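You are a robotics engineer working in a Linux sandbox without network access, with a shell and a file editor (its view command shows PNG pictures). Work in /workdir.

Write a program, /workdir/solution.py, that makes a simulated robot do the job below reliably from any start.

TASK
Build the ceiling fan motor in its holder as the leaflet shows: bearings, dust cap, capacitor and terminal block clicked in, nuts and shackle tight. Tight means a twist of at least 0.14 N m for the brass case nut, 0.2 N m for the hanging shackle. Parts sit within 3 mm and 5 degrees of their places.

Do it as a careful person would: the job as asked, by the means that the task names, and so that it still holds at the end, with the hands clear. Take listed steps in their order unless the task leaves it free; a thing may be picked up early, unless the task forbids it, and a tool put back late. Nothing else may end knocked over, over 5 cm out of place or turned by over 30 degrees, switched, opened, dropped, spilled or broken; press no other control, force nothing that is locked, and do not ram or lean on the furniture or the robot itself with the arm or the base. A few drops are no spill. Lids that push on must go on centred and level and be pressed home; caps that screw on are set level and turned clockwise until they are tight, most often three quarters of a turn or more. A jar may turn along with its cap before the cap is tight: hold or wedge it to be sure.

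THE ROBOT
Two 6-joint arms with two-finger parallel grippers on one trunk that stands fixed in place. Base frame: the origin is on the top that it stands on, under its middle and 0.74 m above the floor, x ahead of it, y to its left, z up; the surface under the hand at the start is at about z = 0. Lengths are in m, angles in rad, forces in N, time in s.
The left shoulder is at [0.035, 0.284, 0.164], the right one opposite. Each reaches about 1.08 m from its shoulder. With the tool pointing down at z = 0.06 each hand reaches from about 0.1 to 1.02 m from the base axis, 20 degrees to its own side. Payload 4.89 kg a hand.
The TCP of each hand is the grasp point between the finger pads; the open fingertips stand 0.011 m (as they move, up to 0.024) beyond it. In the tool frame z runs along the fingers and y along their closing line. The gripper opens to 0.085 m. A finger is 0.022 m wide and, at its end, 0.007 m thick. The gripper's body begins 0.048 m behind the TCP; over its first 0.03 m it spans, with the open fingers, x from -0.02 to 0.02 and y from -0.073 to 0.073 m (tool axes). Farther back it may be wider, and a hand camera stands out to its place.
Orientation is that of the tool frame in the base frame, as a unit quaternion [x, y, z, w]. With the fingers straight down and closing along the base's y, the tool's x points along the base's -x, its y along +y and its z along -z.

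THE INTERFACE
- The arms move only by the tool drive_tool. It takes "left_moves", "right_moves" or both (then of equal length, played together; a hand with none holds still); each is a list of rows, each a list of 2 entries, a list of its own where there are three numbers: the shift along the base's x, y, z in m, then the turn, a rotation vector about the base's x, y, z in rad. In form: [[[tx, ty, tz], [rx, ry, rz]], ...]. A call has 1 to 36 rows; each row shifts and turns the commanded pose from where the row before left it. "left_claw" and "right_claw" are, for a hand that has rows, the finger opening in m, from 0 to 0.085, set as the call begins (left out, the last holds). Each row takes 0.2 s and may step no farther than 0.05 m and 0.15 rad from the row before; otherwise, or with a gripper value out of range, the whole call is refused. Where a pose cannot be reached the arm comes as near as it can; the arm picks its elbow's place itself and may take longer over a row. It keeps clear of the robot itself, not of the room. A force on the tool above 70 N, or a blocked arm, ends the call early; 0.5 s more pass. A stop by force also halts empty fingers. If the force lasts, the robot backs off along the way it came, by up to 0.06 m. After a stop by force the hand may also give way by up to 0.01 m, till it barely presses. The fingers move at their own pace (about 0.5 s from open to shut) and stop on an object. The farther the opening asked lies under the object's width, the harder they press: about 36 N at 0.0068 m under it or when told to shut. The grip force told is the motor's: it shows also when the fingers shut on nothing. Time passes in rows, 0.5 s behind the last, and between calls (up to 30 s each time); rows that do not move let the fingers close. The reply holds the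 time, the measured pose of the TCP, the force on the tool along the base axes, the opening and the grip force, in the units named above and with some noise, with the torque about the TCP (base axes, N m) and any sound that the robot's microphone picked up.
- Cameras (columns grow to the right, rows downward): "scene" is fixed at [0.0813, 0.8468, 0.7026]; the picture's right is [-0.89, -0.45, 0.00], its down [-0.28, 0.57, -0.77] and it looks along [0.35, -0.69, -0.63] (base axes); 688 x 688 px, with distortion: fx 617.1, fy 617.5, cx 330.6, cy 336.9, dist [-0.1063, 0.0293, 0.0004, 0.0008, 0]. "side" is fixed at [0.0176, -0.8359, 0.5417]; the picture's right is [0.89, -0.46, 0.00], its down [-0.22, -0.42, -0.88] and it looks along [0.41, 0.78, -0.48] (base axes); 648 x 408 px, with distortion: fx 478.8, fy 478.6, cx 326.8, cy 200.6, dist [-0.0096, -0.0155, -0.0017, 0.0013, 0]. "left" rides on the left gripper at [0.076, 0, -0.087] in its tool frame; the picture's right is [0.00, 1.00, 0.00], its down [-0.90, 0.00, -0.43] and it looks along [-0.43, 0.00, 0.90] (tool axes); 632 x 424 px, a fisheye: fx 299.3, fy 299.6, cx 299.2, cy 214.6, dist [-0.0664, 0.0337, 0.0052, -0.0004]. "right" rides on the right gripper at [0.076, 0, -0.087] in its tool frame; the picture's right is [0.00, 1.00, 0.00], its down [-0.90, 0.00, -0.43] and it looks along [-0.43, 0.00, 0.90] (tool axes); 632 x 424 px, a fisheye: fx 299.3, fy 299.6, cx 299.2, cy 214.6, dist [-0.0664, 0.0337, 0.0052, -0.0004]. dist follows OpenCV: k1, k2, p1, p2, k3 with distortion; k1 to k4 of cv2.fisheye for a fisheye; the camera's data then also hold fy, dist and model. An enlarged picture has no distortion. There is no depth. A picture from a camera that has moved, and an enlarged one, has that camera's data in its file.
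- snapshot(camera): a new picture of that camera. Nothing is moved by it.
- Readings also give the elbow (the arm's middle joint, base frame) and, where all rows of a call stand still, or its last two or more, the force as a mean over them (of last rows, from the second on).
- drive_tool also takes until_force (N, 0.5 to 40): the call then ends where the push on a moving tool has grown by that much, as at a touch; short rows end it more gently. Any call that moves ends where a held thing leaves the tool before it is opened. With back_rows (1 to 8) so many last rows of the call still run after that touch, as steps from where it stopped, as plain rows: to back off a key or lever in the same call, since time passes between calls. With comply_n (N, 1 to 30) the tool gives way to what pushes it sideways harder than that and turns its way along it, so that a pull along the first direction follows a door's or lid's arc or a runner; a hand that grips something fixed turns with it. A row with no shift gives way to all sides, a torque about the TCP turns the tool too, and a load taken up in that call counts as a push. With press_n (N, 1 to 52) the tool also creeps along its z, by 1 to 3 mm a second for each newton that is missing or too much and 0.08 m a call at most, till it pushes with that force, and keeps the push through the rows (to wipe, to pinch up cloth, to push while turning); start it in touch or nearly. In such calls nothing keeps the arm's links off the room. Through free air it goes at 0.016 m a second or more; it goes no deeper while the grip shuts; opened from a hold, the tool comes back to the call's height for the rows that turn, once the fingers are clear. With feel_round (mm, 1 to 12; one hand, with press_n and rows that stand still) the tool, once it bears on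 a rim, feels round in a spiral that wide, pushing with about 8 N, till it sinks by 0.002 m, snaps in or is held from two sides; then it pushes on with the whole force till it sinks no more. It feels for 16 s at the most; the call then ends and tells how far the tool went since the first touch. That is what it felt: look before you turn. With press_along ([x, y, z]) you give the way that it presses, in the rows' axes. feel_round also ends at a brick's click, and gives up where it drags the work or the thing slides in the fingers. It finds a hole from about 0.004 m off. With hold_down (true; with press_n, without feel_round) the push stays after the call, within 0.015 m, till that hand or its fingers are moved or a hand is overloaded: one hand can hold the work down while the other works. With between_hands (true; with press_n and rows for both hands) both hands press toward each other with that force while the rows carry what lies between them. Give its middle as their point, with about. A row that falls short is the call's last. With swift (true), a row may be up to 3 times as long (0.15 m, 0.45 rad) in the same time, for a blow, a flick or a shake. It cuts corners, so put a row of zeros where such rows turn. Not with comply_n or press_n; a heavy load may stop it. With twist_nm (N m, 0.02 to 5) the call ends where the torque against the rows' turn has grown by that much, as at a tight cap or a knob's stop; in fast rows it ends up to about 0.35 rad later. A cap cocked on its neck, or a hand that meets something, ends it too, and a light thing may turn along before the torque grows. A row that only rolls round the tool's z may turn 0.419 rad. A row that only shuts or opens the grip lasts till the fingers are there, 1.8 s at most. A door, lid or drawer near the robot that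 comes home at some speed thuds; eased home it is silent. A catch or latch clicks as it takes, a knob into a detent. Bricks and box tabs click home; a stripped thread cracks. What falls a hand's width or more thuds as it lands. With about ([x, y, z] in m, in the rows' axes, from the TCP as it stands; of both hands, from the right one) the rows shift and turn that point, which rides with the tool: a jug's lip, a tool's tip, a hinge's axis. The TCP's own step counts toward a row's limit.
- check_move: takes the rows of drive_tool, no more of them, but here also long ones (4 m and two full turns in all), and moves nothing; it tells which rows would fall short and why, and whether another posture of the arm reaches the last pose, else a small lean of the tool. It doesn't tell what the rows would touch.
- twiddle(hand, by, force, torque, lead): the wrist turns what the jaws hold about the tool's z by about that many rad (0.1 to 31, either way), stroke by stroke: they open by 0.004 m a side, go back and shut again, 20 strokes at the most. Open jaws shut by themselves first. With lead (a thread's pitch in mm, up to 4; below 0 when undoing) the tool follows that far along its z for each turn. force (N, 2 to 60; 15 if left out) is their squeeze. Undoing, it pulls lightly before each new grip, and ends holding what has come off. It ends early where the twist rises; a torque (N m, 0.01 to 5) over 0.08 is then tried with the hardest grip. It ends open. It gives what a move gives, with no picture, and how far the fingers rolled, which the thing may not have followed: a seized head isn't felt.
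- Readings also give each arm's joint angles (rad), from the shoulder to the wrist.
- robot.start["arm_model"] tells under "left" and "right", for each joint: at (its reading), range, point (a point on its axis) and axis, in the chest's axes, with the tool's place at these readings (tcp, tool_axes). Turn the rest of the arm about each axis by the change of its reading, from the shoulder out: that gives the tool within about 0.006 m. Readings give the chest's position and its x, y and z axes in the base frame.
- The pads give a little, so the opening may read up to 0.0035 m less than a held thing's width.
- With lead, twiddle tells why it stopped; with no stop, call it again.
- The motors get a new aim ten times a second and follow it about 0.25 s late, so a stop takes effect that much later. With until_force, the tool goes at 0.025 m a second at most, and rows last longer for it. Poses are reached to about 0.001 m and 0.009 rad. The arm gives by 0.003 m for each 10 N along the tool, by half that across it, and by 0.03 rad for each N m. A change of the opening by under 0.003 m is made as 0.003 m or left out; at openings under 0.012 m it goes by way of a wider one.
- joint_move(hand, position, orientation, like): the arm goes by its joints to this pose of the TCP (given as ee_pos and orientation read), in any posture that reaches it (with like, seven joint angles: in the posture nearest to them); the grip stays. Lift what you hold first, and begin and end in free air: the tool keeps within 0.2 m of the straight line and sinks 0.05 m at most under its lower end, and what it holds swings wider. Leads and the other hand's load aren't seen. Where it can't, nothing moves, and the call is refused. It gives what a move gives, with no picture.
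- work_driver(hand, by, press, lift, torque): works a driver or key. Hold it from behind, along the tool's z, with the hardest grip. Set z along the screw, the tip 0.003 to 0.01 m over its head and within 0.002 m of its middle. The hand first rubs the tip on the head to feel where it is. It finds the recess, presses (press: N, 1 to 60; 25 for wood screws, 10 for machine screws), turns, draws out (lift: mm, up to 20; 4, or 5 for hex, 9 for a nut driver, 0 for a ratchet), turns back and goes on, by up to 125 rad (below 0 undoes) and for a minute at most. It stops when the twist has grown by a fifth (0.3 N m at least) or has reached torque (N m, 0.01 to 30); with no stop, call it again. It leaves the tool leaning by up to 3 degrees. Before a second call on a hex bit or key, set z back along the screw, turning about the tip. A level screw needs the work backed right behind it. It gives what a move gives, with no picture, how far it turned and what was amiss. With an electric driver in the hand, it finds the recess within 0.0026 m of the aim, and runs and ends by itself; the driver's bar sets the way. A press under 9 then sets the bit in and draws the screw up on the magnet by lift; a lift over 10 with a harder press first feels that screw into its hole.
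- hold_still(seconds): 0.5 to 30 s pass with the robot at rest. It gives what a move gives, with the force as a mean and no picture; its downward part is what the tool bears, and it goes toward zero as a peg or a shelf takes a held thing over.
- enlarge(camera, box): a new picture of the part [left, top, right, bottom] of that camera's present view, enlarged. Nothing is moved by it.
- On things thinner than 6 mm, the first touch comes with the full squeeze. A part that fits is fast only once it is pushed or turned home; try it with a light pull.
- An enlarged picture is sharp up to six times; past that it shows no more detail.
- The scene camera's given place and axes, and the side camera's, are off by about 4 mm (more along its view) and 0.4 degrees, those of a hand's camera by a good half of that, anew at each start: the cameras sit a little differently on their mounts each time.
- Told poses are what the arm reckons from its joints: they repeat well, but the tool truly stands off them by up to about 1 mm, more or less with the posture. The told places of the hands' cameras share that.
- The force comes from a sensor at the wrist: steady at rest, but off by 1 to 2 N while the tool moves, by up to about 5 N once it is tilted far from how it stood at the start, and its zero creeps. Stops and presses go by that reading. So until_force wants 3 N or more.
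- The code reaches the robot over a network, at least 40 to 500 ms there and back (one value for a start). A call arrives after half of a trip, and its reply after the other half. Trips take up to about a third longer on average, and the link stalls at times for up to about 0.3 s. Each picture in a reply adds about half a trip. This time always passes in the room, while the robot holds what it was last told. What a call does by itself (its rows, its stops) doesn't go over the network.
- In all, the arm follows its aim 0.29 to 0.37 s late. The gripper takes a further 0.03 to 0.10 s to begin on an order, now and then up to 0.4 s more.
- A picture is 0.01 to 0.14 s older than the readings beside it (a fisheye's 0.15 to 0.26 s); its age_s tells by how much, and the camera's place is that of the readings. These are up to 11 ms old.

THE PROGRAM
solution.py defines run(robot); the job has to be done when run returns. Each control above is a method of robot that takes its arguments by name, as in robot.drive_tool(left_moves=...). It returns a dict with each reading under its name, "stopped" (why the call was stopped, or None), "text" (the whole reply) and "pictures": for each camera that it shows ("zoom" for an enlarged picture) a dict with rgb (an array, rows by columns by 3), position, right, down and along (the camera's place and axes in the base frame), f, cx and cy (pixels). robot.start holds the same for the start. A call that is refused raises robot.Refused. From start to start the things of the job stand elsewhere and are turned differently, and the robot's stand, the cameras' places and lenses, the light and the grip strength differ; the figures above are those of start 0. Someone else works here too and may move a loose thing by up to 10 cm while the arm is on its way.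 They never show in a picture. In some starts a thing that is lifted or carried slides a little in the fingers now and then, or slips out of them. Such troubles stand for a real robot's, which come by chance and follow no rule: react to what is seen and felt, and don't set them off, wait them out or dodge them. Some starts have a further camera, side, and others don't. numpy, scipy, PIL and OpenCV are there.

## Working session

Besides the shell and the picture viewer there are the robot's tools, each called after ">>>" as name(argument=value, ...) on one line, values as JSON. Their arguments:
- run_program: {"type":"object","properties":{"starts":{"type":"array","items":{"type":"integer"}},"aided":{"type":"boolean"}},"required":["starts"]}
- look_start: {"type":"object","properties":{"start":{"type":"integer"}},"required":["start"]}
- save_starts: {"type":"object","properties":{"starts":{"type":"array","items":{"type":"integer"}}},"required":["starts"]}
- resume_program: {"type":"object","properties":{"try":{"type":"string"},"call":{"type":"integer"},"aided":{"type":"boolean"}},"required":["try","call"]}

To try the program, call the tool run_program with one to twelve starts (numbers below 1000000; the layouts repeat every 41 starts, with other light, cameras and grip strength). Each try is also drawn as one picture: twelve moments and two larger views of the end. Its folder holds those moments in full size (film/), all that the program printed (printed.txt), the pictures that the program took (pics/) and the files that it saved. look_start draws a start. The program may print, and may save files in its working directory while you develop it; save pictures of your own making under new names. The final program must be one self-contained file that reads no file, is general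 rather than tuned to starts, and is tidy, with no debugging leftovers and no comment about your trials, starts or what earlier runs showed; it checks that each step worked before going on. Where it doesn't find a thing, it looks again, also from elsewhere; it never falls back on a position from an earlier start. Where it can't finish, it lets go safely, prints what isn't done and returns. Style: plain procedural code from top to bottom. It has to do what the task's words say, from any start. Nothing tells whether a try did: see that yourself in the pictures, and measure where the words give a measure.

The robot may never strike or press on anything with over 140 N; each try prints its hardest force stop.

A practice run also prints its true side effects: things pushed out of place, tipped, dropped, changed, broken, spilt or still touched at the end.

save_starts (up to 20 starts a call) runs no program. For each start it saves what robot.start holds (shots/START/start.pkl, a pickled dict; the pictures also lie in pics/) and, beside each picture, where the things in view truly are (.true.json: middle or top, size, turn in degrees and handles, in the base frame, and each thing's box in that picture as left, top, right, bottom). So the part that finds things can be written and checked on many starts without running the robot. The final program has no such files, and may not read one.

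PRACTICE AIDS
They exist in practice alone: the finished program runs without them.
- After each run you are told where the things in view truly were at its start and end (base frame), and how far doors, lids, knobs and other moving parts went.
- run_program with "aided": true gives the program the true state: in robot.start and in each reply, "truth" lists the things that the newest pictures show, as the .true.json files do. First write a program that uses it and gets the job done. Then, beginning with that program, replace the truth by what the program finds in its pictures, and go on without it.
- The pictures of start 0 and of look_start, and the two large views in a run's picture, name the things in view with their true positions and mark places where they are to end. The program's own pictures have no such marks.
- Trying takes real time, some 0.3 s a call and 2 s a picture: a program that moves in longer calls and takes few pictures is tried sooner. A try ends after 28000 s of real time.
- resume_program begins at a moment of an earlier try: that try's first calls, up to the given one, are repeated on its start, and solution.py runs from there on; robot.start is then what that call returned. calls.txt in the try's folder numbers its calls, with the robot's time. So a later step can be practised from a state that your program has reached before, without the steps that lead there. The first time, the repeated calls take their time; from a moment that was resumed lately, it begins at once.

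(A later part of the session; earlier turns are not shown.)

```bash
cd /workdir && cat dev/t95.py; grep -n "TROUBLE" runs/058_start74/log.txt | cut -c1-200; ls runs/058_start74 | grep -v "^p[0-9]" | head -50; grep -c . runs/058_start74/calls.txt; cat dev/hooks.py
```

```text
__name__='x'; exec(open('/workdir/dev/t74.py').read())
d='/workdir/runs/058_start74'
for f in sorted(glob.glob(d+'/state_08[45]*')):
    s=pickle.load(open(f,'rb')); A=s['W']['aim']['right']; q=joints_for('right',A); print(f[-22:],mm(A[:3,3]),A[:3,2].round(2),A[:3,0].round(2),q if q is None else q.round(2))
th=why('058_start74','0846','dust cap',(0.086,-0.256))
A=lp(d,198)['tool']; W['aim']['right']=A; qA=joints_for('right',A)
W['reading']={'left_joint angles':np.insert(PARKS[0],2,0),'right_joint angles':np.insert(qA,2,0)}
W['misses']=W['misses'][:-1]
plan=plan_fit(th,target_for('dust cap')); print([plan[k] for k in ('hand','park','lean','cost')])
B=shifted(plan['T']@plan['G'],hover_height(th,plan['T']@plan['G'],plan['width'])*UP)
around=scene('right'); boxes=hand_boxes(plan['width']+0.008)
_w=wander
def wander(*a): print('WANDER'); return _w(*a)
P=route('right',A,B,boxes,around); print(len(P))
for T in [A]+P[::2]+[B]:
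    q=joints_for('right',T); w=T[:3,3]-0.242*T[:3,2]-SHOULDER
    print(mm(T[:3,3]),q.round(2),'r',round(norm(w[:2]),3),mm(arm_room('right',T,boxes,around) or -1))
38:[114 290s] TROUBLE the rotor ring has left the fingers 
48:[133 330s] TROUBLE the left hand stopped on its way: stopped in row 3 (left hand): the held thing left the tool; the commanded pose is now the measured one 
58:[149 361s] TROUBLE the rotor ring has left the fingers 
68:[165 392s] TROUBLE the rotor ring has left the fingers 
422:[846 2060s] TROUBLE the right hand stopped on its way: None 
425:[847 2063s] TROUBLE the right hand stopped on its way: stopped in row 2 (right hand): the force on the tool passed its limit at 212 N (the readings are from after the stop); the commanded pose is 
428:[848 2068s] TROUBLE the right hand stopped on its way: stopped in row 1 (right hand): the force on the tool passed its limit at 112 N (the readings are from after the stop); the commanded pose is 
430:[849 2074s] TROUBLE the right hand stopped on its way: None 
468:[943 2334s] TROUBLE the right hand stopped on its way: stopped in row 10 (right hand): the arm was blocked (arm near the robot's body); the commanded pose is now the measured one 
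474:[948 2342s] TROUBLE the right hand stopped on its way: stopped in row 10 (right hand): the arm was blocked (arm near the robot's body); the commanded pose is now the measured one 
480:[953 2351s] TROUBLE the right hand stopped on its way: stopped in row 10 (right hand): the arm was blocked (arm near the robot's body); the commanded pose is now the measured one 
486:[958 2359s] TROUBLE the right hand stopped on its way: stopped in row 10 (right hand): the arm was blocked (arm near the robot's body); the commanded pose is now the measured one 
493:[981 2419s] TROUBLE the right hand stopped on its way: stopped in row 10 (right hand): the arm was blocked (arm near the robot's body); the commanded pose is now the measured one 
499:[986 2427s] TROUBLE the right hand stopped on its way: stopped in row 10 (right hand): the arm was blocked (arm near the robot's body); the commanded pose is now the measured one 
505:[991 2436s] TROUBLE the right hand stopped on its way: stopped in row 10 (right hand): the arm was blocked (arm near the robot's body); the commanded pose is now the measured one 
511:[996 2445s] TROUBLE the right hand stopped on its way: stopped in row 10 (right hand): the arm was blocked (arm near the robot's body); the commanded pose is now the measured one 
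calls.txt
film
film.png
log.txt
pics
printed.txt
solution.py
state_0052_survey.pkl
state_0084_red_in.pkl
state_0100_red.pkl
state_0119_recovered.pkl
state_0136_recovered.pkl
state_0152_recovered.pkl
state_0168_recovered.pkl
state_0203_rotor_in.pkl
state_0209_rotor.pkl
state_0265_stator_in.pkl
state_0271_stator.pkl
state_0291_spacer_in.pkl
state_0297_spacer.pkl
state_0316_cover_in.pkl
state_0322_cover.pkl
state_0343_washer_in.pkl
state_0349_washer.pkl
state_0370_washer_in.pkl
state_0376_washer.pkl
state_0394_washer_in.pkl
state_0400_washer.pkl
state_0453_nut_in.pkl
state_0549_nut.pkl
state_0581_nut_in.pkl
state_0673_nut.pkl
state_0721_nut_in.pkl
state_0796_nut.pkl
state_0815_blue_in.pkl
state_0831_blue.pkl
state_0846_recovered.pkl
state_0847_recovered.pkl
state_0848_recovered.pkl
state_0849_recovered.pkl
state_0899_dust_in.pkl
state_0915_dust.pkl
state_0932_carrier_in.pkl
state_0938_carrier.pkl
state_0943_recovered.pkl
state_0948_recovered.pkl
state_0953_recovered.pkl
state_0958_recovered.pkl
state_0981_recovered.pkl
state_0986_recovered.pkl
998


# ======== dev hooks
import glob, pickle, time, os, sys, traceback, json
DEV = dict(n=0, calls=0, t0=time.time(), pics=[])
def log(*a):
    with open('log.txt', 'a') as f: print(f"[{DEV['calls']} {W['reading'].get('clock',0):.0f}s]", *a, file=f)
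def mm(v): return (np.asarray(v) * 1000).round(1).tolist()
def deg(v): return np.degrees(v).round(1).tolist()
_call, _photo = call, photo
def call(name, **a):
    DEV['calls'] += 1
    r = _call(name, **a)
    DEV['last'] = r
    if r.get('stopped') and 'as much as was asked' not in r['stopped'] or name in ('twiddle',) or any(k in a for k in ('press_n',)) or 'thud' in r['text'] or 'sound' in r['text'] or 'heard' in r['text']:
        h = 'left' if 'left_moves' in a or a.get('hand') == 'left' else 'right'
        log('  ', name, {k: v for k, v in a.items() if 'moves' not in k}, '->', [l[:170] for l in r['text'].split('\n') if not l.startswith(('left_', 'right_', 'chest', 'clock', 'left joints', 'right joints'))],
            mm(r[h + '_ee_pos']), 'F', r[h + '_ft_force'], 'M', r[h + '_torque'], 'w', r[h + '_width'])
    if 'truth' in r:
        for t in r['truth']: DEV.setdefault('truth', {})[t['name']] = t
    return r
def photo(hand, point, size):
    aim = W['aim'][hand]; pic = _photo(hand, point, size); open('track.txt', 'a').write(f"{DEV['n'] + 1} {hand} {mm(tool(hand)[:3, 3] - aim[:3, 3])} {mm(rotvec(tool(hand)[:3, :3] @ aim[:3, :3].T))}\n"); DEV['n'] += 1; pic['name'] = n = f"p{DEV['n']:03d}"
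    cv2.imwrite(n + '.jpg', pic['rgb'][:, :, ::-1], [cv2.IMWRITE_JPEG_QUALITY, 97])
    pickle.dump(dict({k: v for k, v in pic.items() if k not in ('rgb', 'layers')}, tool=tool(hand), width=opening(hand), bench=dict(W['bench']), call=DEV['calls']), open(n + '.pkl', 'wb'))
    return pic
def checkpoint(name):
    if DEV.get('nocheck'): return
    pickle.dump(dict(W={k: v for k, v in W.items() if k not in ('robot', 'shapes', 'reading', 'layers')}, calls=DEV['calls'], n=DEV['n'], clock=W['reading']['clock'], ee=W['reading']['right_ee_pos']), open(f"state_{DEV['calls']:04d}_{name}.pkl", 'wb'))
    log('== checkpoint', name, f"real {time.time()-DEV['t0']:.0f}s cpu {time.process_time():.0f}s")
def restore(robot, f=None):
    if f is None:
        for f in sorted(glob.glob('/workdir/runs/*_start' + os.getcwd().split('_start')[-1] + '/state_*.pkl'))[::-1]:
            s = pickle.load(open(f, 'rb'))
            if abs(s.get('clock', -9) - robot.start['clock']) < 2.5 and norm(np.array(s['ee']) - robot.start['right_ee_pos']) < 0.002: break
        else: raise SystemExit('no checkpoint at clock %s' % robot.start['clock'])
    s = pickle.load(open(f, 'rb')); W.clear(); W.update(s['W'], robot=robot, reading=robot.start, shapes=build_shapes()); DEV.update(calls=s['calls'], n=s['n'])
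    W['layers'] = {}; W.setdefault('awkward', []); W.setdefault('perches', []); W.setdefault('taken', 0); W['pictured'] = {}; W.setdefault('heard', False); W.setdefault('misread', {'right': [np.array([-.0008, .0006, -.0002])], 'left': [np.array([.0007, .0001, .0002])]})
_roll = roll
def roll(hand, T, start, end, step, claw, **options):
    stopped = _roll(hand, T, start, end, step, claw, **options)
    if 'twist_nm' in options and DEV.get('truths') and DEV.get('nutlog'):
        DEV['rolled'] = DEV.get('rolled', 0) + (end - start)
        if options['twist_nm'] > 0.2 or stopped or twist_on(hand) > 0.05:
            DEV['calls'] += 1
            r = W['robot'].snapshot(camera=hand)
            nuts = [t for t in r.get('truth', []) if 'nut' in t['name'] and norm(np.array(t['centre'][:2]) - T[:2, 3]) < 0.01]
            if nuts: log('nutyaw', nuts[0]['yaw'], nuts[0]['centre'][2], round(twist_on(hand), 2), round(np.degrees(heading(tool(hand)[:3, 0])), 1), bool(stopped))
    return stopped
DEV['nutlog'] = False
```

```bash
cd /workdir && sed -n 1,75p src/35_find.py; grep -n "BENCH_SIDES\|past_tape\|within_reach" src/*.py
```

```text
# ---------------------------------------------------------------- finding the things on the bench

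UPRIGHT, ON_SIDE, ON_FLANK, ON_HEAD = (0, 0, 0), (0, np.pi / 2, 0), (np.pi / 2, 0, 0), (np.pi, 0, 0)

# Of each kind: the paint that gives it away, that paint's spread and height in mm, and the ways it can lie.
# A way comes with the turn in degrees after which it looks the same, and a handicap if it shows little detail.
KINDS = {'case': ('iron', 45, 35, [(UPRIGHT, 0, 0)]),
         'cover': ('copper', 45, 15, [(UPRIGHT, 0, 0)]),
         'canopy': ('copper', 20, 45, [(UPRIGHT, 0, 0)]),
         'stator': ('coil', 25, 33, [(UPRIGHT, 0, 0)]),
         'rotor ring': ('yellow', 50, 20, [(UPRIGHT, 0, 0)]),
         'carrier plate': ('navy', 20, 5, [(UPRIGHT, 360, 0)]),
         'tray': (None, 40, 20, [(UPRIGHT, 360, 0)]),
         'stand': (None, 45, 16, [(UPRIGHT, 0, 0.4)]),
         'blue bearing': ('blue', 12, 11, [(UPRIGHT, 0, 0)]),
         'red bearing': ('red', 11, 10, [(UPRIGHT, 0, 0)]),
         'dust cap': ('steel', 15, 12, [(UPRIGHT, 0, 0), (ON_HEAD, 0, 0.1)]),
         'washer': ('steel', 5, 12, [(UPRIGHT, 0, 0)]),
         'capacitor': ('white', 10, 18, [(ON_SIDE, 360, 0), (UPRIGHT, 0, 0), (ON_HEAD, 0, 0.15)]),
         'shackle': ('grey', 12, 18, [(ON_SIDE, 360, 0), (UPRIGHT, 180, 0), (ON_FLANK, 360, 0.05)]),
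         'terminal block': ('white', 8, 14, [(UPRIGHT, 180, 0), (ON_SIDE, 360, 0.2), (ON_FLANK, 360, 0.25),
                                             (ON_HEAD, 180, 0.25)]),
         'sleeve': ('black', 7, 15, [(UPRIGHT, 0, 0), (ON_SIDE, 180, 0)]),
         'nut': ('brass', 7, 14, [(ON_SIDE, 360, 0), (UPRIGHT, 0, 0.08), (ON_HEAD, 0, 0.05)]),
         'spacer': ('brass', 7, 12, [(UPRIGHT, 0, 0), (ON_SIDE, 180, 0)])}

ON_STAND = 0.0043
FLAT_TOPPED = ('tray', 'holder', 'stand', 'dust cap', 'red bearing', 'blue bearing')

# The work place as it stands round the holder: the bench from its edge to the tape, the leaflet and the wall.
BENCH_SIDES = (-0.53, 0.44)
LEAFLET_FOOT, LEAFLET_TOP, LEAFLET_HALF = 0.165, (0.329, 0.265), 0.215
WALL = 0.36


def form_of(thing):
    return W['shapes'][thing['kind']]


def middle_of(thing):
    return moved(thing['T'], form_of(thing)['middle'])


def cloud_of(thing):
    return moved(thing['T'], form_of(thing)['cloud'])


def resting(kind, R, spot):
    """The pose in which a part with these axes has its middle over the spot and its lowest point at its height."""
    form = W['shapes'][kind]
    middle = R @ form['middle']
    return frame(np.asarray(spot) - [middle[0], middle[1], (form['cloud'] @ R[2]).min() * (R[2, 2] < 0.99)], R)


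def rest_axes(way, period, step=15):
    return [rot([0, 0, np.radians(yaw)]) @ rot(way) for yaw in range(0, period or 1, step)]


def supports(spot, things):
    """The heights at which something at about this spot could rest: on the bench or on one of the things."""
    tops = np.vstack([cloud_of(thing) for thing in things if thing['kind'] in FLAT_TOPPED] + [np.ones((1, 3))])
    tops = tops[norm(tops[:, :2] - spot[:2]) < 0.02]
    heights = set()
    for offset in ((0, 0), (0.009, 0), (-0.009, 0), (0, 0.009), (0, -0.009)):
        heights.add(round(tops[norm(tops[:, :2] - spot[:2] - offset) < 0.004, 2].max(initial=0.), 3))
    return sorted(heights)


def furniture():
    """Corner points of the robot's feet and trunk and, once the holder is known, of the leaflet."""
    ring = np.array([level(a) for a in np.arange(12) * np.pi / 6])
    solids = [np.vstack([ring * r + (x, y, 0), ring * r + (x, y, 0.2)])
              for x, y, r in ((0.06, -0.42, 0.078), (0.06, 0.42, 0.078), (0.01, 0, 0.06))]
src/35_find.py:33:BENCH_SIDES = (-0.53, 0.44)
src/35_find.py:107:def past_tape(spot):
src/35_find.py:109:    return spot[1] - W['case']['T'][1, 3] - BENCH_SIDES[1]
src/35_find.py:112:def within_reach(kind, spot, past=0.015):
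src/35_find.py:116:    return spot[0] > 0.03 and x < (LEAFLET_FOOT if abs(y) < LEAFLET_HALF - 0.01 else WALL) and y > BENCH_SIDES[0] and past_tape(spot) < past
src/35_find.py:140:        if within_reach(kind, spot) and all(norm(spot - other) > max(0.012, spread * MM) for other in spots):
src/35_find.py:171:                for spot in [np.array([x, y, 0.016])] if within_reach(kind, spot)]
src/35_find.py:178:    spots.sort(key=lambda spot: kind != 'case' and past_tape(spot) > -0.012 or any(
src/40_move.py:20:    points += [(x, BENCH_SIDES[1] + y, z) for x in np.arange(-0.12, WALL, 0.015)
src/50_look.py:217:    for spot in [spot for spot in spots if within_reach(kind, spot, 0.15)][:24 if small else 8]:
src/50_look.py:292:    foreign = past_tape(middle_of(found)) > 0.015
src/60_grip.py:205:    grid = grid[[within_reach('part', spot + (0.06, 0, 0)) and within_reach('part', spot - (0, 0.05, 0))
src/60_grip.py:207:    room, edge = tree.query(grid[:, :2])[0] - form_of(thing)['size'], W['case']['T'][1, 3] + BENCH_SIDES[0]
```

```bash
cd /workdir && sed -n 75,218p src/35_find.py; sed -n 415,475p runs/058_start74/log.txt | cut -c1-420; sed -n '840,852p' runs/058_start74/calls.txt | cut -c1-260
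```

```text
              for x, y, r in ((0.06, -0.42, 0.078), (0.06, 0.42, 0.078), (0.01, 0, 0.06))]
    if 'case' in W:
        solids.append(W['case']['T'][:3, 3] + [(x, y, z) for x, z in ((LEAFLET_FOOT, 0), LEAFLET_TOP, (WALL, 0))
                                               for y in (-LEAFLET_HALF, LEAFLET_HALF)])
    return solids


def cover_up(mask, pic, points, shrink):
    """Clears from the mask what the points' hull hides."""
    ahead = (points - pic['eye']) @ pic['axes'][2] > 0.02
    if ahead.sum() > 2:
        cv2.fillConvexPoly(mask, cv2.convexHull((project(pic, points[ahead]) / shrink).astype(np.int32)), 0)


def open_view(pic, things, small):
    """At a quarter of the picture's size: where it shows something other than furniture, the hand or a large thing."""
    mask = np.ones((len(pic['rgb']) // 4,) * 2, np.uint8)
    if small:
        wide = int(0.035 * pic['f'] / pic['eye'][2] / 4) * 2 + 1
        foreign = (layer(pic, 4, 'wood')[64:-64, 64:-64, 0] < 0.5).astype(np.uint8)
        mask -= cv2.morphologyEx(foreign, cv2.MORPH_OPEN, cv2.getStructuringElement(cv2.MORPH_ELLIPSE, (wide, wide)))
    for solid in furniture() + [faces.reshape(-1, 3) for faces in pic['screens']]:
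        cover_up(mask, pic, solid, 4)
    for thing in things:
        if form_of(thing)['size'] > 0.04 and thing['kind'] not in ('tray', 'holder'):
            solid = np.ones_like(mask)
            for face in (project(pic, moved(thing['T'], form_of(thing)['faces'])) / 4).astype(np.int32):
                cv2.fillConvexPoly(solid, face, 0)
            mask *= cv2.erode(solid, np.ones((3, 3)))
    return mask


def past_tape(spot):
    """How far the spot lies on the neighbour's side of the tape."""
    return spot[1] - W['case']['T'][1, 3] - BENCH_SIDES[1]


def within_reach(kind, spot, past=0.015):
    if kind == 'case':
        return 0.2 < spot[0] < 0.55 and abs(spot[1]) < 0.33
    x, y, _ = spot - W['case']['T'][:3, 3]
    return spot[0] > 0.03 and x < (LEAFLET_FOOT if abs(y) < LEAFLET_HALF - 0.01 else WALL) and y > BENCH_SIDES[0] and past_tape(spot) < past


def paint_cue(kind, pic, mask):
    """How thickly the kind's paint gathers round each pixel of the mask, and over how many pixels that is taken."""
    paint, spread, _, _ = KINDS[kind]
    sigma = spread * MM * pic['f'] / pic['eye'][2] / 4
    share = cv2.resize(layer(pic, 2, paint)[64:-64, 64:-64, 0], mask.shape, interpolation=cv2.INTER_AREA) * mask
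    cue = cv2.GaussianBlur(share, (0, 0), sigma, borderType=cv2.BORDER_CONSTANT)
    if spread < 10:
        cue -= 1.5 * cv2.GaussianBlur(share, (0, 0), 3 * sigma)
    return cue, sigma


def likely_spots(kind, pics, masks):
    """Places where the kind's paint gathers, the most likely first."""
    _, spread, height, _ = KINDS[kind]
    peaks = []
    for pic, mask in zip(pics, masks):
        cue, sigma = paint_cue(kind, pic, mask)
        for v, u in np.argwhere((cue == maximum_filter(cue, int(2 * sigma) + 3)) & (cue > 0.03)):
            peaks.append((cue[v, u], on_level(pic, np.array([u, v]) * 4 + 1.5, height * MM)))
    spots = []
    for _, spot in sorted(peaks, key=lambda peak: -peak[0]):
        if within_reach(kind, spot) and all(norm(spot - other) > max(0.012, spread * MM) for other in spots):
            spots.append(spot)
    return spots


def best_view(pics, masks, spot, radius):
    """The picture that shows the spot and its surroundings most fully and directly."""
    points = spot + radius * np.array([(0, 0, 0), (1, 0, 0), (-1, 0, 0), (0, 1, 0), (0, -1, 0)])
    costs = []
    for pic, mask in zip(pics, masks):
        u, v = (project(pic, points[in_view(pic, points)]) / 4).astype(int).T
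        costs.append(norm((pic['eye'] - spot)[:2]) - 0.03 * mask[v, u].sum() - 0.2 * len(u))
    return pics[int(np.argmin(costs))]


def overlap(a, b):
    """The share of the smaller thing's outline, seen from above, that it shares with the other at the same height."""
    small, large = sorted((a, b), key=lambda thing: form_of(thing)['size'])
    points, cloud = cloud_of(small), cloud_of(large)
    if norm(middle_of(a) - middle_of(b)) > form_of(a)['size'] + form_of(b)['size'] + 0.01:
        return 0.
    if a['kind'] == b['kind'] and norm((middle_of(a) - middle_of(b))[:2]) < 0.015:
        return 1.
    hull = cv2.convexHull((cloud[:, :2] / MM).astype(np.float32))
    inside = np.array([cv2.pointPolygonTest(hull, tuple(p / MM), True) > -2 for p in thinned(points[:, :2], 60)])
    return inside.mean() * (points[:, 2].min() < min(cloud[:, 2].max(), form_of(large)['height']) - 0.004)


def spots_to_try(kind, pics, masks, things):
    if kind == 'stand':
        return [spot for x in np.arange(0.15, 0.7, 0.13) for y in np.arange(-0.55, 0.5, 0.13)
                for spot in [np.array([x, y, 0.016])] if within_reach(kind, spot)]
    if kind == 'tray':
        return [middle_of(thing) for thing in things if thing['kind'] == 'washer'][:2]
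    spots = likely_spots(kind, pics, masks)
    if kind == 'washer':
        spots[:0] = [moved(thing['T'], np.array([RAIL, y, 22]) * MM) for thing in things if thing['kind'] == 'tray'
                     for y in (-WASHER_PITCH, 0, WASHER_PITCH)]
    spots.sort(key=lambda spot: kind != 'case' and past_tape(spot) > -0.012 or any(
        norm((spot - middle_of(thing))[:2]) < 0.6 * form_of(thing)['size'] < 0.02 for thing in things))
    return spots[:14 if W['shapes'][kind]['size'] < 0.04 else 4]


def guesses(kind, pics, things):
    """Poses that things of this kind may have in pictures taken from above, each with its score."""
    form, (_, spread, height, ways) = W['shapes'][kind], KINDS[kind]
    small = form['size'] < 0.04
    masks = [open_view(pic, things, small) for pic in pics]
    found = []
    for spot in spots_to_try(kind, pics, masks, things):
        pic = best_view(pics, masks, spot, 0.8 * form['size'])
        if not in_view(pic, spot):
            continue
        tries = []
        for z in supports(spot, things)[-(kind == 'washer'):] if small else [0.] + [ON_STAND] * (kind == 'stator'):
            under = on_level(pic, project(pic, spot), z + height * MM) * [1, 1, 0] + z * UP
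            for way, period, handicap in ways:
                poses = [resting(kind, R, under) for R in rest_axes(way, period, 15 if small else 6)]
                best = search(form, poses, [pic], (3 + 1.5 * spread) * MM, max(0.9, spread / 25) * MM)
                tries += [(score - handicap, T, handicap) for score, T in best[:2 if small else 4]]
        for _, T, handicap in sorted(tries, key=lambda item: -item[0])[:5]:
            T = fit(form, T, [pic], (2, 2, 0.3, 0.5, 0.5, 6), reaches=(1.2, 0.8, 0.6) if small else (4, 3, 2, 1.2, 0.8))
            found.append(dict(kind=kind, T=T, score=match(form, T, [pic], 0.6 * MM) - handicap))
    return found


def find(wanted, pics, things):
    """The matches for the wanted kinds that are best in sum and have room beside each other and the given things."""
    found = [guess for kind in set(wanted) for guess in guesses(kind, pics, things) if guess['score'] > 0.25]
    choices = []
    for size_bonus in (0, 20, 50) if len(set(wanted)) > 1 else (0,):
        left, chosen = list(wanted), []
        for thing in sorted(found, key=lambda thing: -thing['score'] - size_bonus * form_of(thing)['size']):
            others = [other for other in chosen + things if 'tray' not in (thing['kind'], other['kind']) and other['kind'] != 'holder']
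            if thing['kind'] in left and all(overlap(thing, other) < 0.5 for other in others):
                left.remove(thing['kind'])
                chosen.append(thing)
        choices.append(chosen)
    return max(choices, key=lambda chosen: sum(thing['score'] - 0.2 for thing in chosen))
[831 2016s] sight blue bearing p191 0.93 [0.1, -0.2, 0.4] [-0.3, 0.1, 0.1]
[831 2016s] == checkpoint blue real 2328s cpu 141s
[835 2022s] inspect dust cap -> dust cap p193 0.86 [86.5, -256.1, 6.0] moved 1.6 tilt 0.0 
[835 2022s] located dust cap 193 0.86 [86.5, -256.1, 6.0] 0.0
[839 2027s] inspect shackle -> shackle p195 0.61 [144.2, -248.0, 13.3] moved 2.7 tilt 90.0 
[839 2027s] plan ['right', 0, 60] 1.9 -120.0
[843 2035s] sight shaft p197 0.74 [0.0, -0.4, -0.2] [-0.1, 0.1, 0.1]
[846 2060s] TROUBLE the right hand stopped on its way: None 
[846 2060s] == checkpoint recovered real 2364s cpu 148s
[847 2063s]    drive_tool {'right_claw': 0.085} -> ['stops so far: 1, the hardest at 212 N', 'stopped in row 2 (right hand): the force on the tool passed its limit at 212 N (the readings are from after the stop); the commanded pose is now the measured one'] [584.3, -411.7, 310.1] F [94.8, -94.6, 26.5] M [6.12, 7.49, 1.55] w 0.0493
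[847 2063s] TROUBLE the right hand stopped on its way: stopped in row 2 (right hand): the force on the tool passed its limit at 212 N (the readings are from after the stop); the commanded pose is now the measured one 
[847 2063s] == checkpoint recovered real 2365s cpu 148s
[848 2068s]    drive_tool {'right_claw': 0.085} -> ['stops so far: 2, the hardest at 212 N', 'stopped in row 1 (right hand): the force on the tool passed its limit at 112 N (the readings are from after the stop); the commanded pose is now the measured one'] [613.3, -445.4, 287.6] F [23.1, -13.2, -23.3] M [-0.47, -0.05, -0.49] w 0.0828
[848 2068s] TROUBLE the right hand stopped on its way: stopped in row 1 (right hand): the force on the tool passed its limit at 112 N (the readings are from after the stop); the commanded pose is now the measured one 
[848 2068s] == checkpoint recovered real 2368s cpu 148s
[849 2074s] TROUBLE the right hand stopped on its way: None 
[849 2074s] == checkpoint recovered real 2371s cpu 148s
[867 2112s] things [('canopy', 0.79, [157.1, 195.5, 35.3]), ('carrier plate', 0.78, [120.4, 7.8, 13.9]), ('dust cap', 0.87, [84.8, -255.1, 5.9]), ('capacitor', 0.83, [246.2, 260.7, 12.9]), ('sleeve', 0.77, [156.0, -164.6, 13.4]), ('terminal block', 0.67, [160.8, -384.5, 8.7]), ('shackle', 0.45, [141.8, -248.4, 13.2])]
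[871 2130s] inspect dust cap -> dust cap p207 0.86 [86.2, -256.2, 6.0] moved 1.9 tilt 0.0 
[871 2130s] located dust cap 207 0.86 [86.2, -256.2, 6.0] 0.0
[875 2135s] inspect shackle -> shackle p209 0.6 [144.0, -247.8, 13.3] moved 2.3 tilt 90.0 
[875 2135s] plan ['right', 1, 60] 2.91 -120.0
[879 2143s] sight shaft p211 0.74 [0.3, 0.1, 0.4] [-0.1, 0.1, 0.2]
[886 2186s] hover dust cap p213 [0.89 0.89] here [0.1, -0.3, -0.4] [0.0, 0.1, -0.3] best [0.1, -0.3, -0.4]
[888 2191s] gripped [-0.1, 0.2, 0.2] width 49.3 50.0 34.9 [1.2 2.5 1.6]
[895 2233s] in hand p214 0.86 (0.89, 108, [0.3, 0.1, 0.2], [-0.0, -0.0, -0.0]) (0.9, 110, [0.0, 0.1, 0.5], [-0.1, 0.0, 0.0])
[899 2248s] slid to 76.6 [-0.2 -2.  -1.5]
[899 2248s] == checkpoint dust_in real 2519s cpu 169s
[900 2249s]    drive_tool {'right_claw': 0.058} -> ['heard: snap', 'stops so far: 2, the hardest at 212 N'] [321.8, 38.1, 98.4] F [0.2, -1.9, -3.0] M [-0.12, 0.2, -0.21] w 0.0583
[900 2249s] press pose [np.float32(-2.0), np.float32(-2.0), np.float32(-2.0), np.float32(-2.0), np.float32(-2.0), np.float32(-2.0), np.float32(-2.0), np.float32(-2.0), np.float32(-2.0)] 45.8 1.5
[904 2258s] press touch 0.5
[905 2261s]    drive_tool {'press_n': 18, 'press_along': [0, 0, -1]} -> ['stops so far: 2, the hardest at 212 N'] [320.9, 37.7, 113.0] F [-1.9, -3.5, 17.0] M [-0.18, 0.21, -0.12] w 0.0264
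[906 2263s]    drive_tool {'press_n': 32, 'press_along': [0, 0, -1]} -> ['stops so far: 2, the hardest at 212 N'] [321.0, 37.6, 112.7] F [-2.4, -2.5, 31.9] M [-0.25, 0.34, -0.16] w 0.0267
[907 2266s]    drive_tool {'press_n': 32, 'press_along': [0, 0, -1]} -> ['stops so far: 2, the hardest at 212 N'] [321.1, 37.6, 112.7] F [-2.1, -2.8, 31.7] M [-0.25, 0.37, -0.19] w 0.0267
[907 2266s] pressed [-0.0, -0.2, -0.3]
[910 2270s] height after press 0.5 True
[915 2275s] sight dust cap p215 0.87 [0.0, 0.1, -0.2] [0.1, 0.1, -0.1]
[915 2275s] == checkpoint dust real 2551s cpu 169s
[919 2280s] inspect carrier plate -> carrier plate p217 0.82 [120.9, 7.2, 13.9] moved 0.7 tilt 0.0 
[919 2280s] located carrier plate 217 0.82 [120.9, 7.2, 13.9] 0.0
[919 2280s] plan ['right', 1, 50] 1.32 165.0
[923 2286s] sight shaft p219 0.82 [-0.2, -0.3, 0.3] [-0.1, 0.0, -0.1]
[925 2292s] hover carrier plate p221 [0.82 0.82] here [0.1, 0.1, 0.0] [-0.2, -0.2, 0.3] best [0.1, 0.1, 0.0]
[927 2298s] gripped [0.1, 0.2, -0.2] width 18.9 18.8 35.1 [ 0.6 -1.  -1.9]
[930 2304s] in hand p222 0.72 (0.8, 91, [0.1, 0.3, -0.0], [-0.3, 0.2, 0.2]) (0.8, 91, [0.2, 0.2, 0.2], [-0.7, -0.1, 0.5])
[932 2315s] slid to 94.1 [ 0.8 -1.7 -0.8]
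[932 2315s] == checkpoint carrier_in real 2585s cpu 171s
[938 2322s] sight carrier plate p223 0.79 [-0.1, 0.3, -0.5] [-0.2, -0.5, -0.4]
[938 2322s] == checkpoint carrier real 2592s cpu 172s
[942 2330s] inspect terminal block -> terminal block p225 0.74 [161.1, -383.4, 8.5] moved 1.2 tilt 0.0 
[942 2330s] located terminal block 225 0.74 [161.1, -383.4, 8.5] 0.0
[942 2330s] move terminal block ['right', 1, 60] 3.16 [545.0, -290.0, 0.0]
[943 2334s]    drive_tool {'right_claw': 0.0234} -> ['stops so far: 3, the hardest at 212 N', "stopped in row 10 (right hand): the arm was blocked (arm near the robot's body); the commanded pose is now the measured one"] [179.2, -378.7, 64.9] F [1.2, -2.7, -3.1] M [0.12, 0.39, -0.38] w 0.0236
[943 2334s] TROUBLE the right hand stopped on its way: stopped in row 10 (right hand): the arm was blocked (arm near the robot's body); the commanded pose is now the measured one 
[943 2334s] == checkpoint recovered real 2601s cpu 173s
[947 2338s] inspect terminal block -> terminal block p227 0.78 [161.4, -383.6, 8.5] moved 0.4 tilt 0.0 
[947 2338s] located terminal block 227 0.78 [161.4, -383.6, 8.5] 0.0
[947 2338s] move terminal block ['right', 1, 60] 3.96 [545.0, -290.0, 0.0]
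[948 2342s]    drive_tool {'right_claw': 0.0234} -> ['stops so far: 4, the hardest at 212 N', "stopped in row 10 (right hand): the arm was blocked (arm near the robot's body); the commanded pose is now the measured one"] [180.8, -377.5, 68.1] F [0.2, -1.9, -3.6] M [0.04, 0.36, -0.23] w 0.0232
[948 2342s] TROUBLE the right hand stopped on its way: stopped in row 10 (right hand): the arm was blocked (arm near the robot's body); the commanded pose is now the measured one 
[948 2342s] == checkpoint recovered real 2607s cpu 174s
840 2033.3 s drive_tool
841 2033.4 s enlarge
842 2034.9 s drive_tool
843 2035.0 s enlarge
844 2047.6 s drive_tool
845 2055.6 s drive_tool
846 2059.8 s drive_tool
847 2062.6 s drive_tool
848 2067.8 s drive_tool
849 2074.3 s drive_tool
850 2080.4 s drive_tool
851 2084.6 s drive_tool
852 2084.7 s enlarge
```

```bash
cd /workdir && cat dev/t74.py dev/base.py; time python3 dev/t95.py 2>&1 | tail -100 | cut -c1-150
```

```text
exec(open('/workdir/dev/lib.py').read())
def log(*a): print(*a)
def why(d,st,kind,near):
    s=state('/workdir/runs/'+d,st)
    W['reading']={h+'_joint angles':np.insert(PARKS[0],2,0) for h in HANDS}
    th=min([t for t in known(kind) if t.get('loose')],key=lambda t:norm(middle_of(t)[:2]-near))
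    print(d,mm(middle_of(th)),deg(tilt_of(th['T'])),'case',mm(W['case']['T'][:3,3]))
    print([(t['kind'],mm(middle_of(t))) for t in W['things'] if norm(middle_of(t)-middle_of(th))<0.16])
    return th
if __name__=='__main__':
  for d,st,near in (('053_start26','0313',(0.42,-0.5)),('053_start24','0317',(0.438,-0.4))):
    th=why(d,st,'washer',near)
    for t in known('tray'): print('tray',np.round(t['T'],4), mm(moved(inverse(t['T']),middle_of(th))))
    target=target_for('washer'); print(plan_fit(th,target) is not None)
    gs=grips_on(th,True,False); print(len(gs)); around=scene('right',[th],0)
    own=np.float32(thinned(form_of(th)['cloud'], 1500).T)
    rows=[]
    for g in gs:
        T=g['T']@g['G']; b=boxes_for(g)
        rows.append((room_at(T,b,around,most=0.01),g['lean'],round(float(np.degrees(heading(T[:3,1])))),round(hand_cost(T,b,around),2),round(arm_cost('right',T,b,around,0.03),2),mm(moved(T,box_corners(b[:2]))[...,2].min())))
    for r in sorted(rows,reverse=True)[:12]: print(mm(r[0]),r[1:])
def run(robot):
    begin(robot)
    W['case']=dict(kind='case',T=frame((0.314,0.031,0)))
    W['things']=[W['case']]
    W['surroundings'], W['wall'] = surroundings(), 0.314 + WALL
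    try:
      for hand,park in (('right',1),('left',0)):
        make_way(hand,park)
        for az,lean,flip in ((15,50,0),(15,40,0),(15,60,0),(15,60,1),(50,55,0),(-20,55,0),(80,55,0)):
            out=level(np.radians(az)); R=downward(np.radians(az+180),np.radians(lean))
            if flip: R=R@rot(np.pi*UP)
            def P(r,z): return frame(SHOULDER*(1,1,0)+r*out+z*UP-R@(0,0,finger_reach(0.024)),R)
            try: travel(hand,P(0.15,0.075),claw=0.024)
            except Trouble as e: log(hand,az,lean,flip,'no travel',e); continue
            rs=np.arange(0.15,0.069,-0.004)
            poses=[W['aim'][hand],P(0.15,0.04),P(0.15,0.012)]+[P(r,0.012) for r in rs]
            around=scene(hand); b=hand_boxes(0.024)
            gaps=[]
            for T in poses[3:]:
                q=joints_for(hand,T)
                if q is None: gaps.append(None); continue
                balls=arm_at(hand,q)[1]
                gaps.append(round(1000*(own_gap(T,balls,b) if hand=='right' else (box_gaps(b,moved(inverse(T),around['balls'][:,:3]))-around['balls'][:,3]).min())))
            t=robot.check_move(**{hand+'_moves':rows_for(poses)})['text']
            log(hand,az,lean,flip,list(zip(range(3,40),gaps)),t[:700])
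    except Exception: log('FATAL', traceback.format_exc())
ate_0846_recovered.pkl [576.1, -363.9, 444.7] [ 0.27 -0.83 -0.48] [-0.66  0.21 -0.73] [0.26 0.03 1.64 1.77 2.64 0.86]
ate_0847_recovered.pkl [584.8, -411.1, 309.9] [ 0.2  -0.93 -0.32] [-0.63  0.14 -0.77] None
ate_0848_recovered.pkl [613.8, -444.8, 287.4] [ 0.17 -0.89 -0.43] [-0.71  0.19 -0.67] [0.11 0.23 1.89 2.29 2.69 0.65]
ate_0849_recovered.pkl [124.7, -178.4, 108.0] [-0.27 -0.43 -0.86] [-0.44 -0.74  0.51] [ 0.84 -0.17  2.32  1.63  1.65 -0.17]
058_start74 [86.5, -256.1, 6.0] 0.0 case [314.9, 31.8, 0.0]
[('dust cap', [86.5, -256.1, 6.0]), ('sleeve', [156.4, -164.7, 13.4]), ('terminal block', [160.6, -384.5, 8.7]), ('shackle', [144.2, -248.0, 13.3])]
['right', 0, 60, np.float64(1.9020114805553952)]
WANDER
175
[310.7, 50.7, 223.4] [0.82 0.73 0.96 0.65 1.55 0.01] r 0.736 61.1
[301.0, 48.4, 218.4] [ 0.84  0.72  1.    0.68  1.57 -0.  ] r 0.73 53.7
[262.7, 51.1, 212.9] [ 0.92  0.68  1.07  0.72  1.6  -0.03] r 0.717 31.4
[225.1, 50.3, 207.2] [ 0.99  0.64  1.15  0.77  1.64 -0.07] r 0.703 17.1
[188.6, 46.0, 201.3] [ 1.07  0.61  1.22  0.81  1.67 -0.1 ] r 0.688 13.1
[189.1, 32.2, 194.7] [ 1.07  0.59  1.27  0.84  1.7  -0.15] r 0.677 17.7
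[191.0, 17.8, 188.1] [ 1.07  0.57  1.33  0.87  1.74 -0.2 ] r 0.665 23.6
[175.9, 10.5, 166.9] [ 1.11  0.56  1.4   0.94  1.76 -0.22] r 0.654 12.0
[174.8, 1.3, 131.4] [ 1.1   0.58  1.47  1.02  1.76 -0.22] r 0.646 11.9
[176.9, -1.7, 122.5] [ 1.1   0.56  1.51  1.08  1.77 -0.24] r 0.638 13.6
[187.4, -15.5, 136.9] [ 1.09  0.49  1.57  1.12  1.81 -0.22] r 0.621 24.7
[211.2, -28.8, 163.4] [ 1.04  0.41  1.59  1.14  1.85 -0.18] r 0.606 55.0
[233.1, -44.7, 189.5] [ 0.99  0.33  1.61  1.15  1.88 -0.14] r 0.589 54.4
[252.9, -62.9, 215.2] [ 0.95  0.25  1.64  1.17  1.92 -0.1 ] r 0.57 54.0
[270.4, -83.3, 240.3] [ 0.9   0.18  1.66  1.18  1.95 -0.06] r 0.548 53.8
[285.3, -105.6, 264.7] [ 0.85  0.1   1.69  1.2   1.98 -0.01] r 0.525 53.8
[297.6, -129.4, 288.4] [0.81 0.02 1.71 1.21 2.02 0.03] r 0.5 53.9
[307.0, -154.5, 311.3] [ 0.76 -0.06  1.73  1.23  2.05  0.07] r 0.474 54.3
[294.5, -153.0, 296.2] [ 0.82 -0.09  1.81  1.3   2.1   0.03] r 0.461 49.3
[281.7, -152.6, 281.7] [ 0.88 -0.11  1.89  1.37  2.15 -0.01] r 0.448 44.6
[268.8, -153.2, 267.7] [ 0.94 -0.14  1.97  1.44  2.21 -0.04] r 0.433 40.2
[270.7, -138.4, 265.4] [ 0.96 -0.14  1.98  1.51  2.22 -0.08] r 0.435 40.5
[287.8, -107.1, 275.6] [ 0.96 -0.11  1.93  1.59  2.19 -0.11] r 0.452 45.5
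[305.3, -75.7, 287.6] [ 0.95 -0.08  1.87  1.66  2.16 -0.13] r 0.468 50.4
[322.9, -44.5, 301.3] [ 0.95 -0.05  1.82  1.74  2.13 -0.16] r 0.484 55.4
[333.9, -35.1, 327.3] [ 0.93 -0.07  1.79  1.8   2.11 -0.18] r 0.477 58.7
[336.5, -49.1, 364.1] [ 0.9  -0.15  1.8   1.83  2.1  -0.19] r 0.446 60.3
[336.6, -65.3, 400.5] [ 0.88 -0.23  1.81  1.86  2.09 -0.2 ] r 0.414 61.9
[334.1, -83.5, 436.3] [ 0.85 -0.31  1.82  1.89  2.09 -0.2 ] r 0.379 63.5
[328.9, -103.4, 471.1] [ 0.83 -0.39  1.82  1.92  2.08 -0.21] r 0.343 65.1
[320.8, -125.0, 504.8] [ 0.8  -0.47  1.83  1.96  2.07 -0.22] r 0.305 66.7
[309.7, -148.0, 537.0] [ 0.78 -0.55  1.84  1.99  2.07 -0.23] r 0.268 68.2
[295.6, -172.1, 567.6] [ 0.75 -0.63  1.84  2.02  2.06 -0.23] r 0.23 69.7
[278.4, -197.1, 596.2] [ 0.73 -0.71  1.85  2.05  2.05 -0.24] r 0.195 71.2
[255.2, -188.6, 589.0] [ 0.81 -0.74  1.89  2.08  2.06 -0.24] r 0.188 71.2
[232.2, -182.2, 581.4] [ 0.88 -0.77  1.94  2.11  2.07 -0.23] r 0.18 71.2
[209.5, -177.9, 573.5] [ 0.96 -0.81  1.98  2.14  2.08 -0.23] r 0.174 71.2
[187.4, -175.4, 565.2] [ 1.04 -0.84  2.02  2.17  2.1  -0.22] r 0.167 71.1
[165.8, -174.7, 556.5] [ 1.12 -0.88  2.06  2.2   2.11 -0.22] r 0.162 71.0
[145.0, -175.6, 547.5] [ 1.2  -0.91  2.11  2.23  2.12 -0.21] r 0.157 70.9
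[125.1, -178.0, 538.2] [ 1.28 -0.94  2.15  2.26  2.13 -0.21] r 0.152 70.7
[100.2, -166.6, 521.8] [ 1.36 -0.95  2.18  2.27  2.09 -0.23] r 0.154 73.8
[66.1, -144.7, 498.4] [ 1.44 -0.92  2.2   2.26  2.02 -0.27] r 0.162 62.8
[28.1, -129.3, 474.7] [ 1.52 -0.9   2.21  2.25  1.94 -0.31] r 0.171 40.0
[-12.6, -120.8, 451.0] [ 1.6  -0.87  2.23  2.25  1.86 -0.35] r 0.181 37.8
[-54.9, -119.6, 427.7] [ 1.68 -0.85  2.25  2.24  1.78 -0.4 ] r 0.19 26.7
[-97.5, -125.5, 404.9] [ 1.75 -0.82  2.26  2.23  1.71 -0.44] r 0.2 41.5
[-139.4, -138.6, 383.0] [ 1.83 -0.8   2.28  2.22  1.63 -0.48] r 0.21 67.8
[-179.5, -158.5, 362.1] [ 1.91 -0.77  2.3   2.21  1.55 -0.52] r 0.219 101.1
[-216.8, -184.7, 342.4] [ 1.99 -0.75  2.32  2.21  1.47 -0.56] r 0.228 129.6
[-250.3, -216.6, 324.1] [ 2.07 -0.72  2.33  2.2   1.4  -0.61] r 0.236 132.6
[-279.3, -253.5, 307.4] [ 2.15 -0.7   2.35  2.19  1.32 -0.65] r 0.244 127.8
[-303.4, -294.4, 292.3] [ 2.22 -0.67  2.37  2.18  1.24 -0.69] r 0.252 122.9
[-321.9, -338.5, 279.0] [ 2.3  -0.64  2.38  2.18  1.16 -0.73] r 0.259 118.1
[-328.0, -356.1, 255.4] [ 2.34 -0.59  2.4   2.17  1.15 -0.74] r 0.272 114.0
[-324.0, -347.6, 220.1] [ 2.35 -0.51  2.41  2.18  1.19 -0.7 ] r 0.291 110.6
[-317.3, -341.5, 185.3] [ 2.35 -0.43  2.42  2.18  1.24 -0.67] r 0.308 107.3
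[-300.8, -358.6, 165.4] [ 2.38 -0.43  2.44  2.12  1.27 -0.74] r 0.308 102.9
[-282.7, -375.7, 147.3] [ 2.4  -0.43  2.46  2.06  1.3  -0.82] r 0.307 98.6
[-263.1, -392.7, 130.9] [ 2.42 -0.42  2.47  2.    1.33 -0.9 ] r 0.305 94.4
[-249.2, -389.2, 130.4] [ 2.43 -0.42  2.46  1.94  1.38 -0.93] r 0.306 98.9
[-240.7, -365.9, 145.7] [ 2.41 -0.44  2.41  1.89  1.46 -0.93] r 0.31 109.8
[-230.8, -343.5, 162.9] [ 2.39 -0.45  2.37  1.84  1.53 -0.92] r 0.314 111.6
[-219.3, -322.1, 181.8] [ 2.37 -0.46  2.33  1.79  1.61 -0.92] r 0.316 101.8
[-206.5, -301.9, 202.4] [ 2.35 -0.47  2.28  1.74  1.69 -0.91] r 0.318 91.9
[-192.5, -282.9, 224.7] [ 2.33 -0.48  2.24  1.7   1.76 -0.91] r 0.318 82.0
[-177.3, -265.5, 248.5] [ 2.32 -0.49  2.19  1.65  1.84 -0.9 ] r 0.317 72.0
[-161.0, -249.7, 273.9] [ 2.3  -0.5   2.15  1.6   1.92 -0.9 ] r 0.315 62.2
[-143.8, -235.6, 300.6] [ 2.28 -0.51  2.11  1.55  1.99 -0.89] r 0.313 52.5
[-138.4, -218.3, 309.0] [ 2.26 -0.48  2.08  1.54  2.04 -0.86] r 0.324 47.4
[-144.4, -196.4, 296.8] [ 2.24 -0.41  2.07  1.57  2.05 -0.8 ] r 0.349 47.1
[-149.3, -174.6, 282.7] [ 2.22 -0.33  2.05  1.59  2.07 -0.73] r 0.374 47.3
[-153.0, -153.1, 266.8] [ 2.2  -0.25  2.04  1.62  2.08 -0.67] r 0.399 47.7
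[-152.0, -142.4, 238.0] [ 2.18 -0.18  2.05  1.64  2.08 -0.63] r 0.419 48.8
[-145.6, -145.0, 198.6] [ 2.15 -0.1   2.07  1.64  2.05 -0.62] r 0.434 51.1
[-137.3, -151.4, 161.0] [ 2.12 -0.03  2.1   1.64  2.03 -0.61] r 0.444 36.5
[-127.5, -161.4, 125.8] [ 2.1   0.05  2.13  1.64  2.01 -0.6 ] r 0.45 25.1
[-107.3, -179.3, 106.1] [ 2.09  0.09  2.17  1.61  2.03 -0.59] r 0.442 22.4
[-78.4, -201.1, 102.8] [ 2.09  0.09  2.22  1.55  2.11 -0.58] r 0.424 31.5
[-51.1, -220.9, 102.7] [ 2.1   0.1   2.27  1.49  2.18 -0.56] r 0.403 33.1
[-30.6, -215.0, 95.4] [ 2.03  0.1   2.3   1.53  2.2  -0.57] r 0.397 27.1
[-9.9, -211.2, 88.5] [ 1.95  0.1   2.32  1.57  2.22 -0.58] r 0.39 22.3
[10.8, -209.6, 81.9] [ 1.87  0.11  2.35  1.61  2.24 -0.58] r 0.383 24.7
[31.4, -210.1, 75.7] [ 1.8   0.11  2.38  1.65  2.26 -0.59] r 0.375 25.9
[51.5, -212.6, 70.0] [ 1.72  0.11  2.41  1.69  2.28 -0.6 ] r 0.368 23.2
[71.0, -217.2, 64.6] [ 1.65  0.11  2.44  1.73  2.3  -0.6 ] r 0.36 15.6
[76.5, -212.5, 58.1] [ 1.63  0.12  2.45  1.78  2.31 -0.58] r 0.359 11.3
[76.2, -232.4, 54.6] [ 1.68  0.09  2.53  1.85  2.35 -0.63] r 0.333 30.3
[77.5, -252.2, 51.5] [ 1.72  0.05  2.61  1.91  2.39 -0.67] r 0.307 17.2
[77.5, -252.2, 51.5] [ 1.72  0.05  2.61  1.91  2.39 -0.67] r 0.307 17.2
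real	0m2.905s
user	0m2.790s
sys	0m0.076s
```

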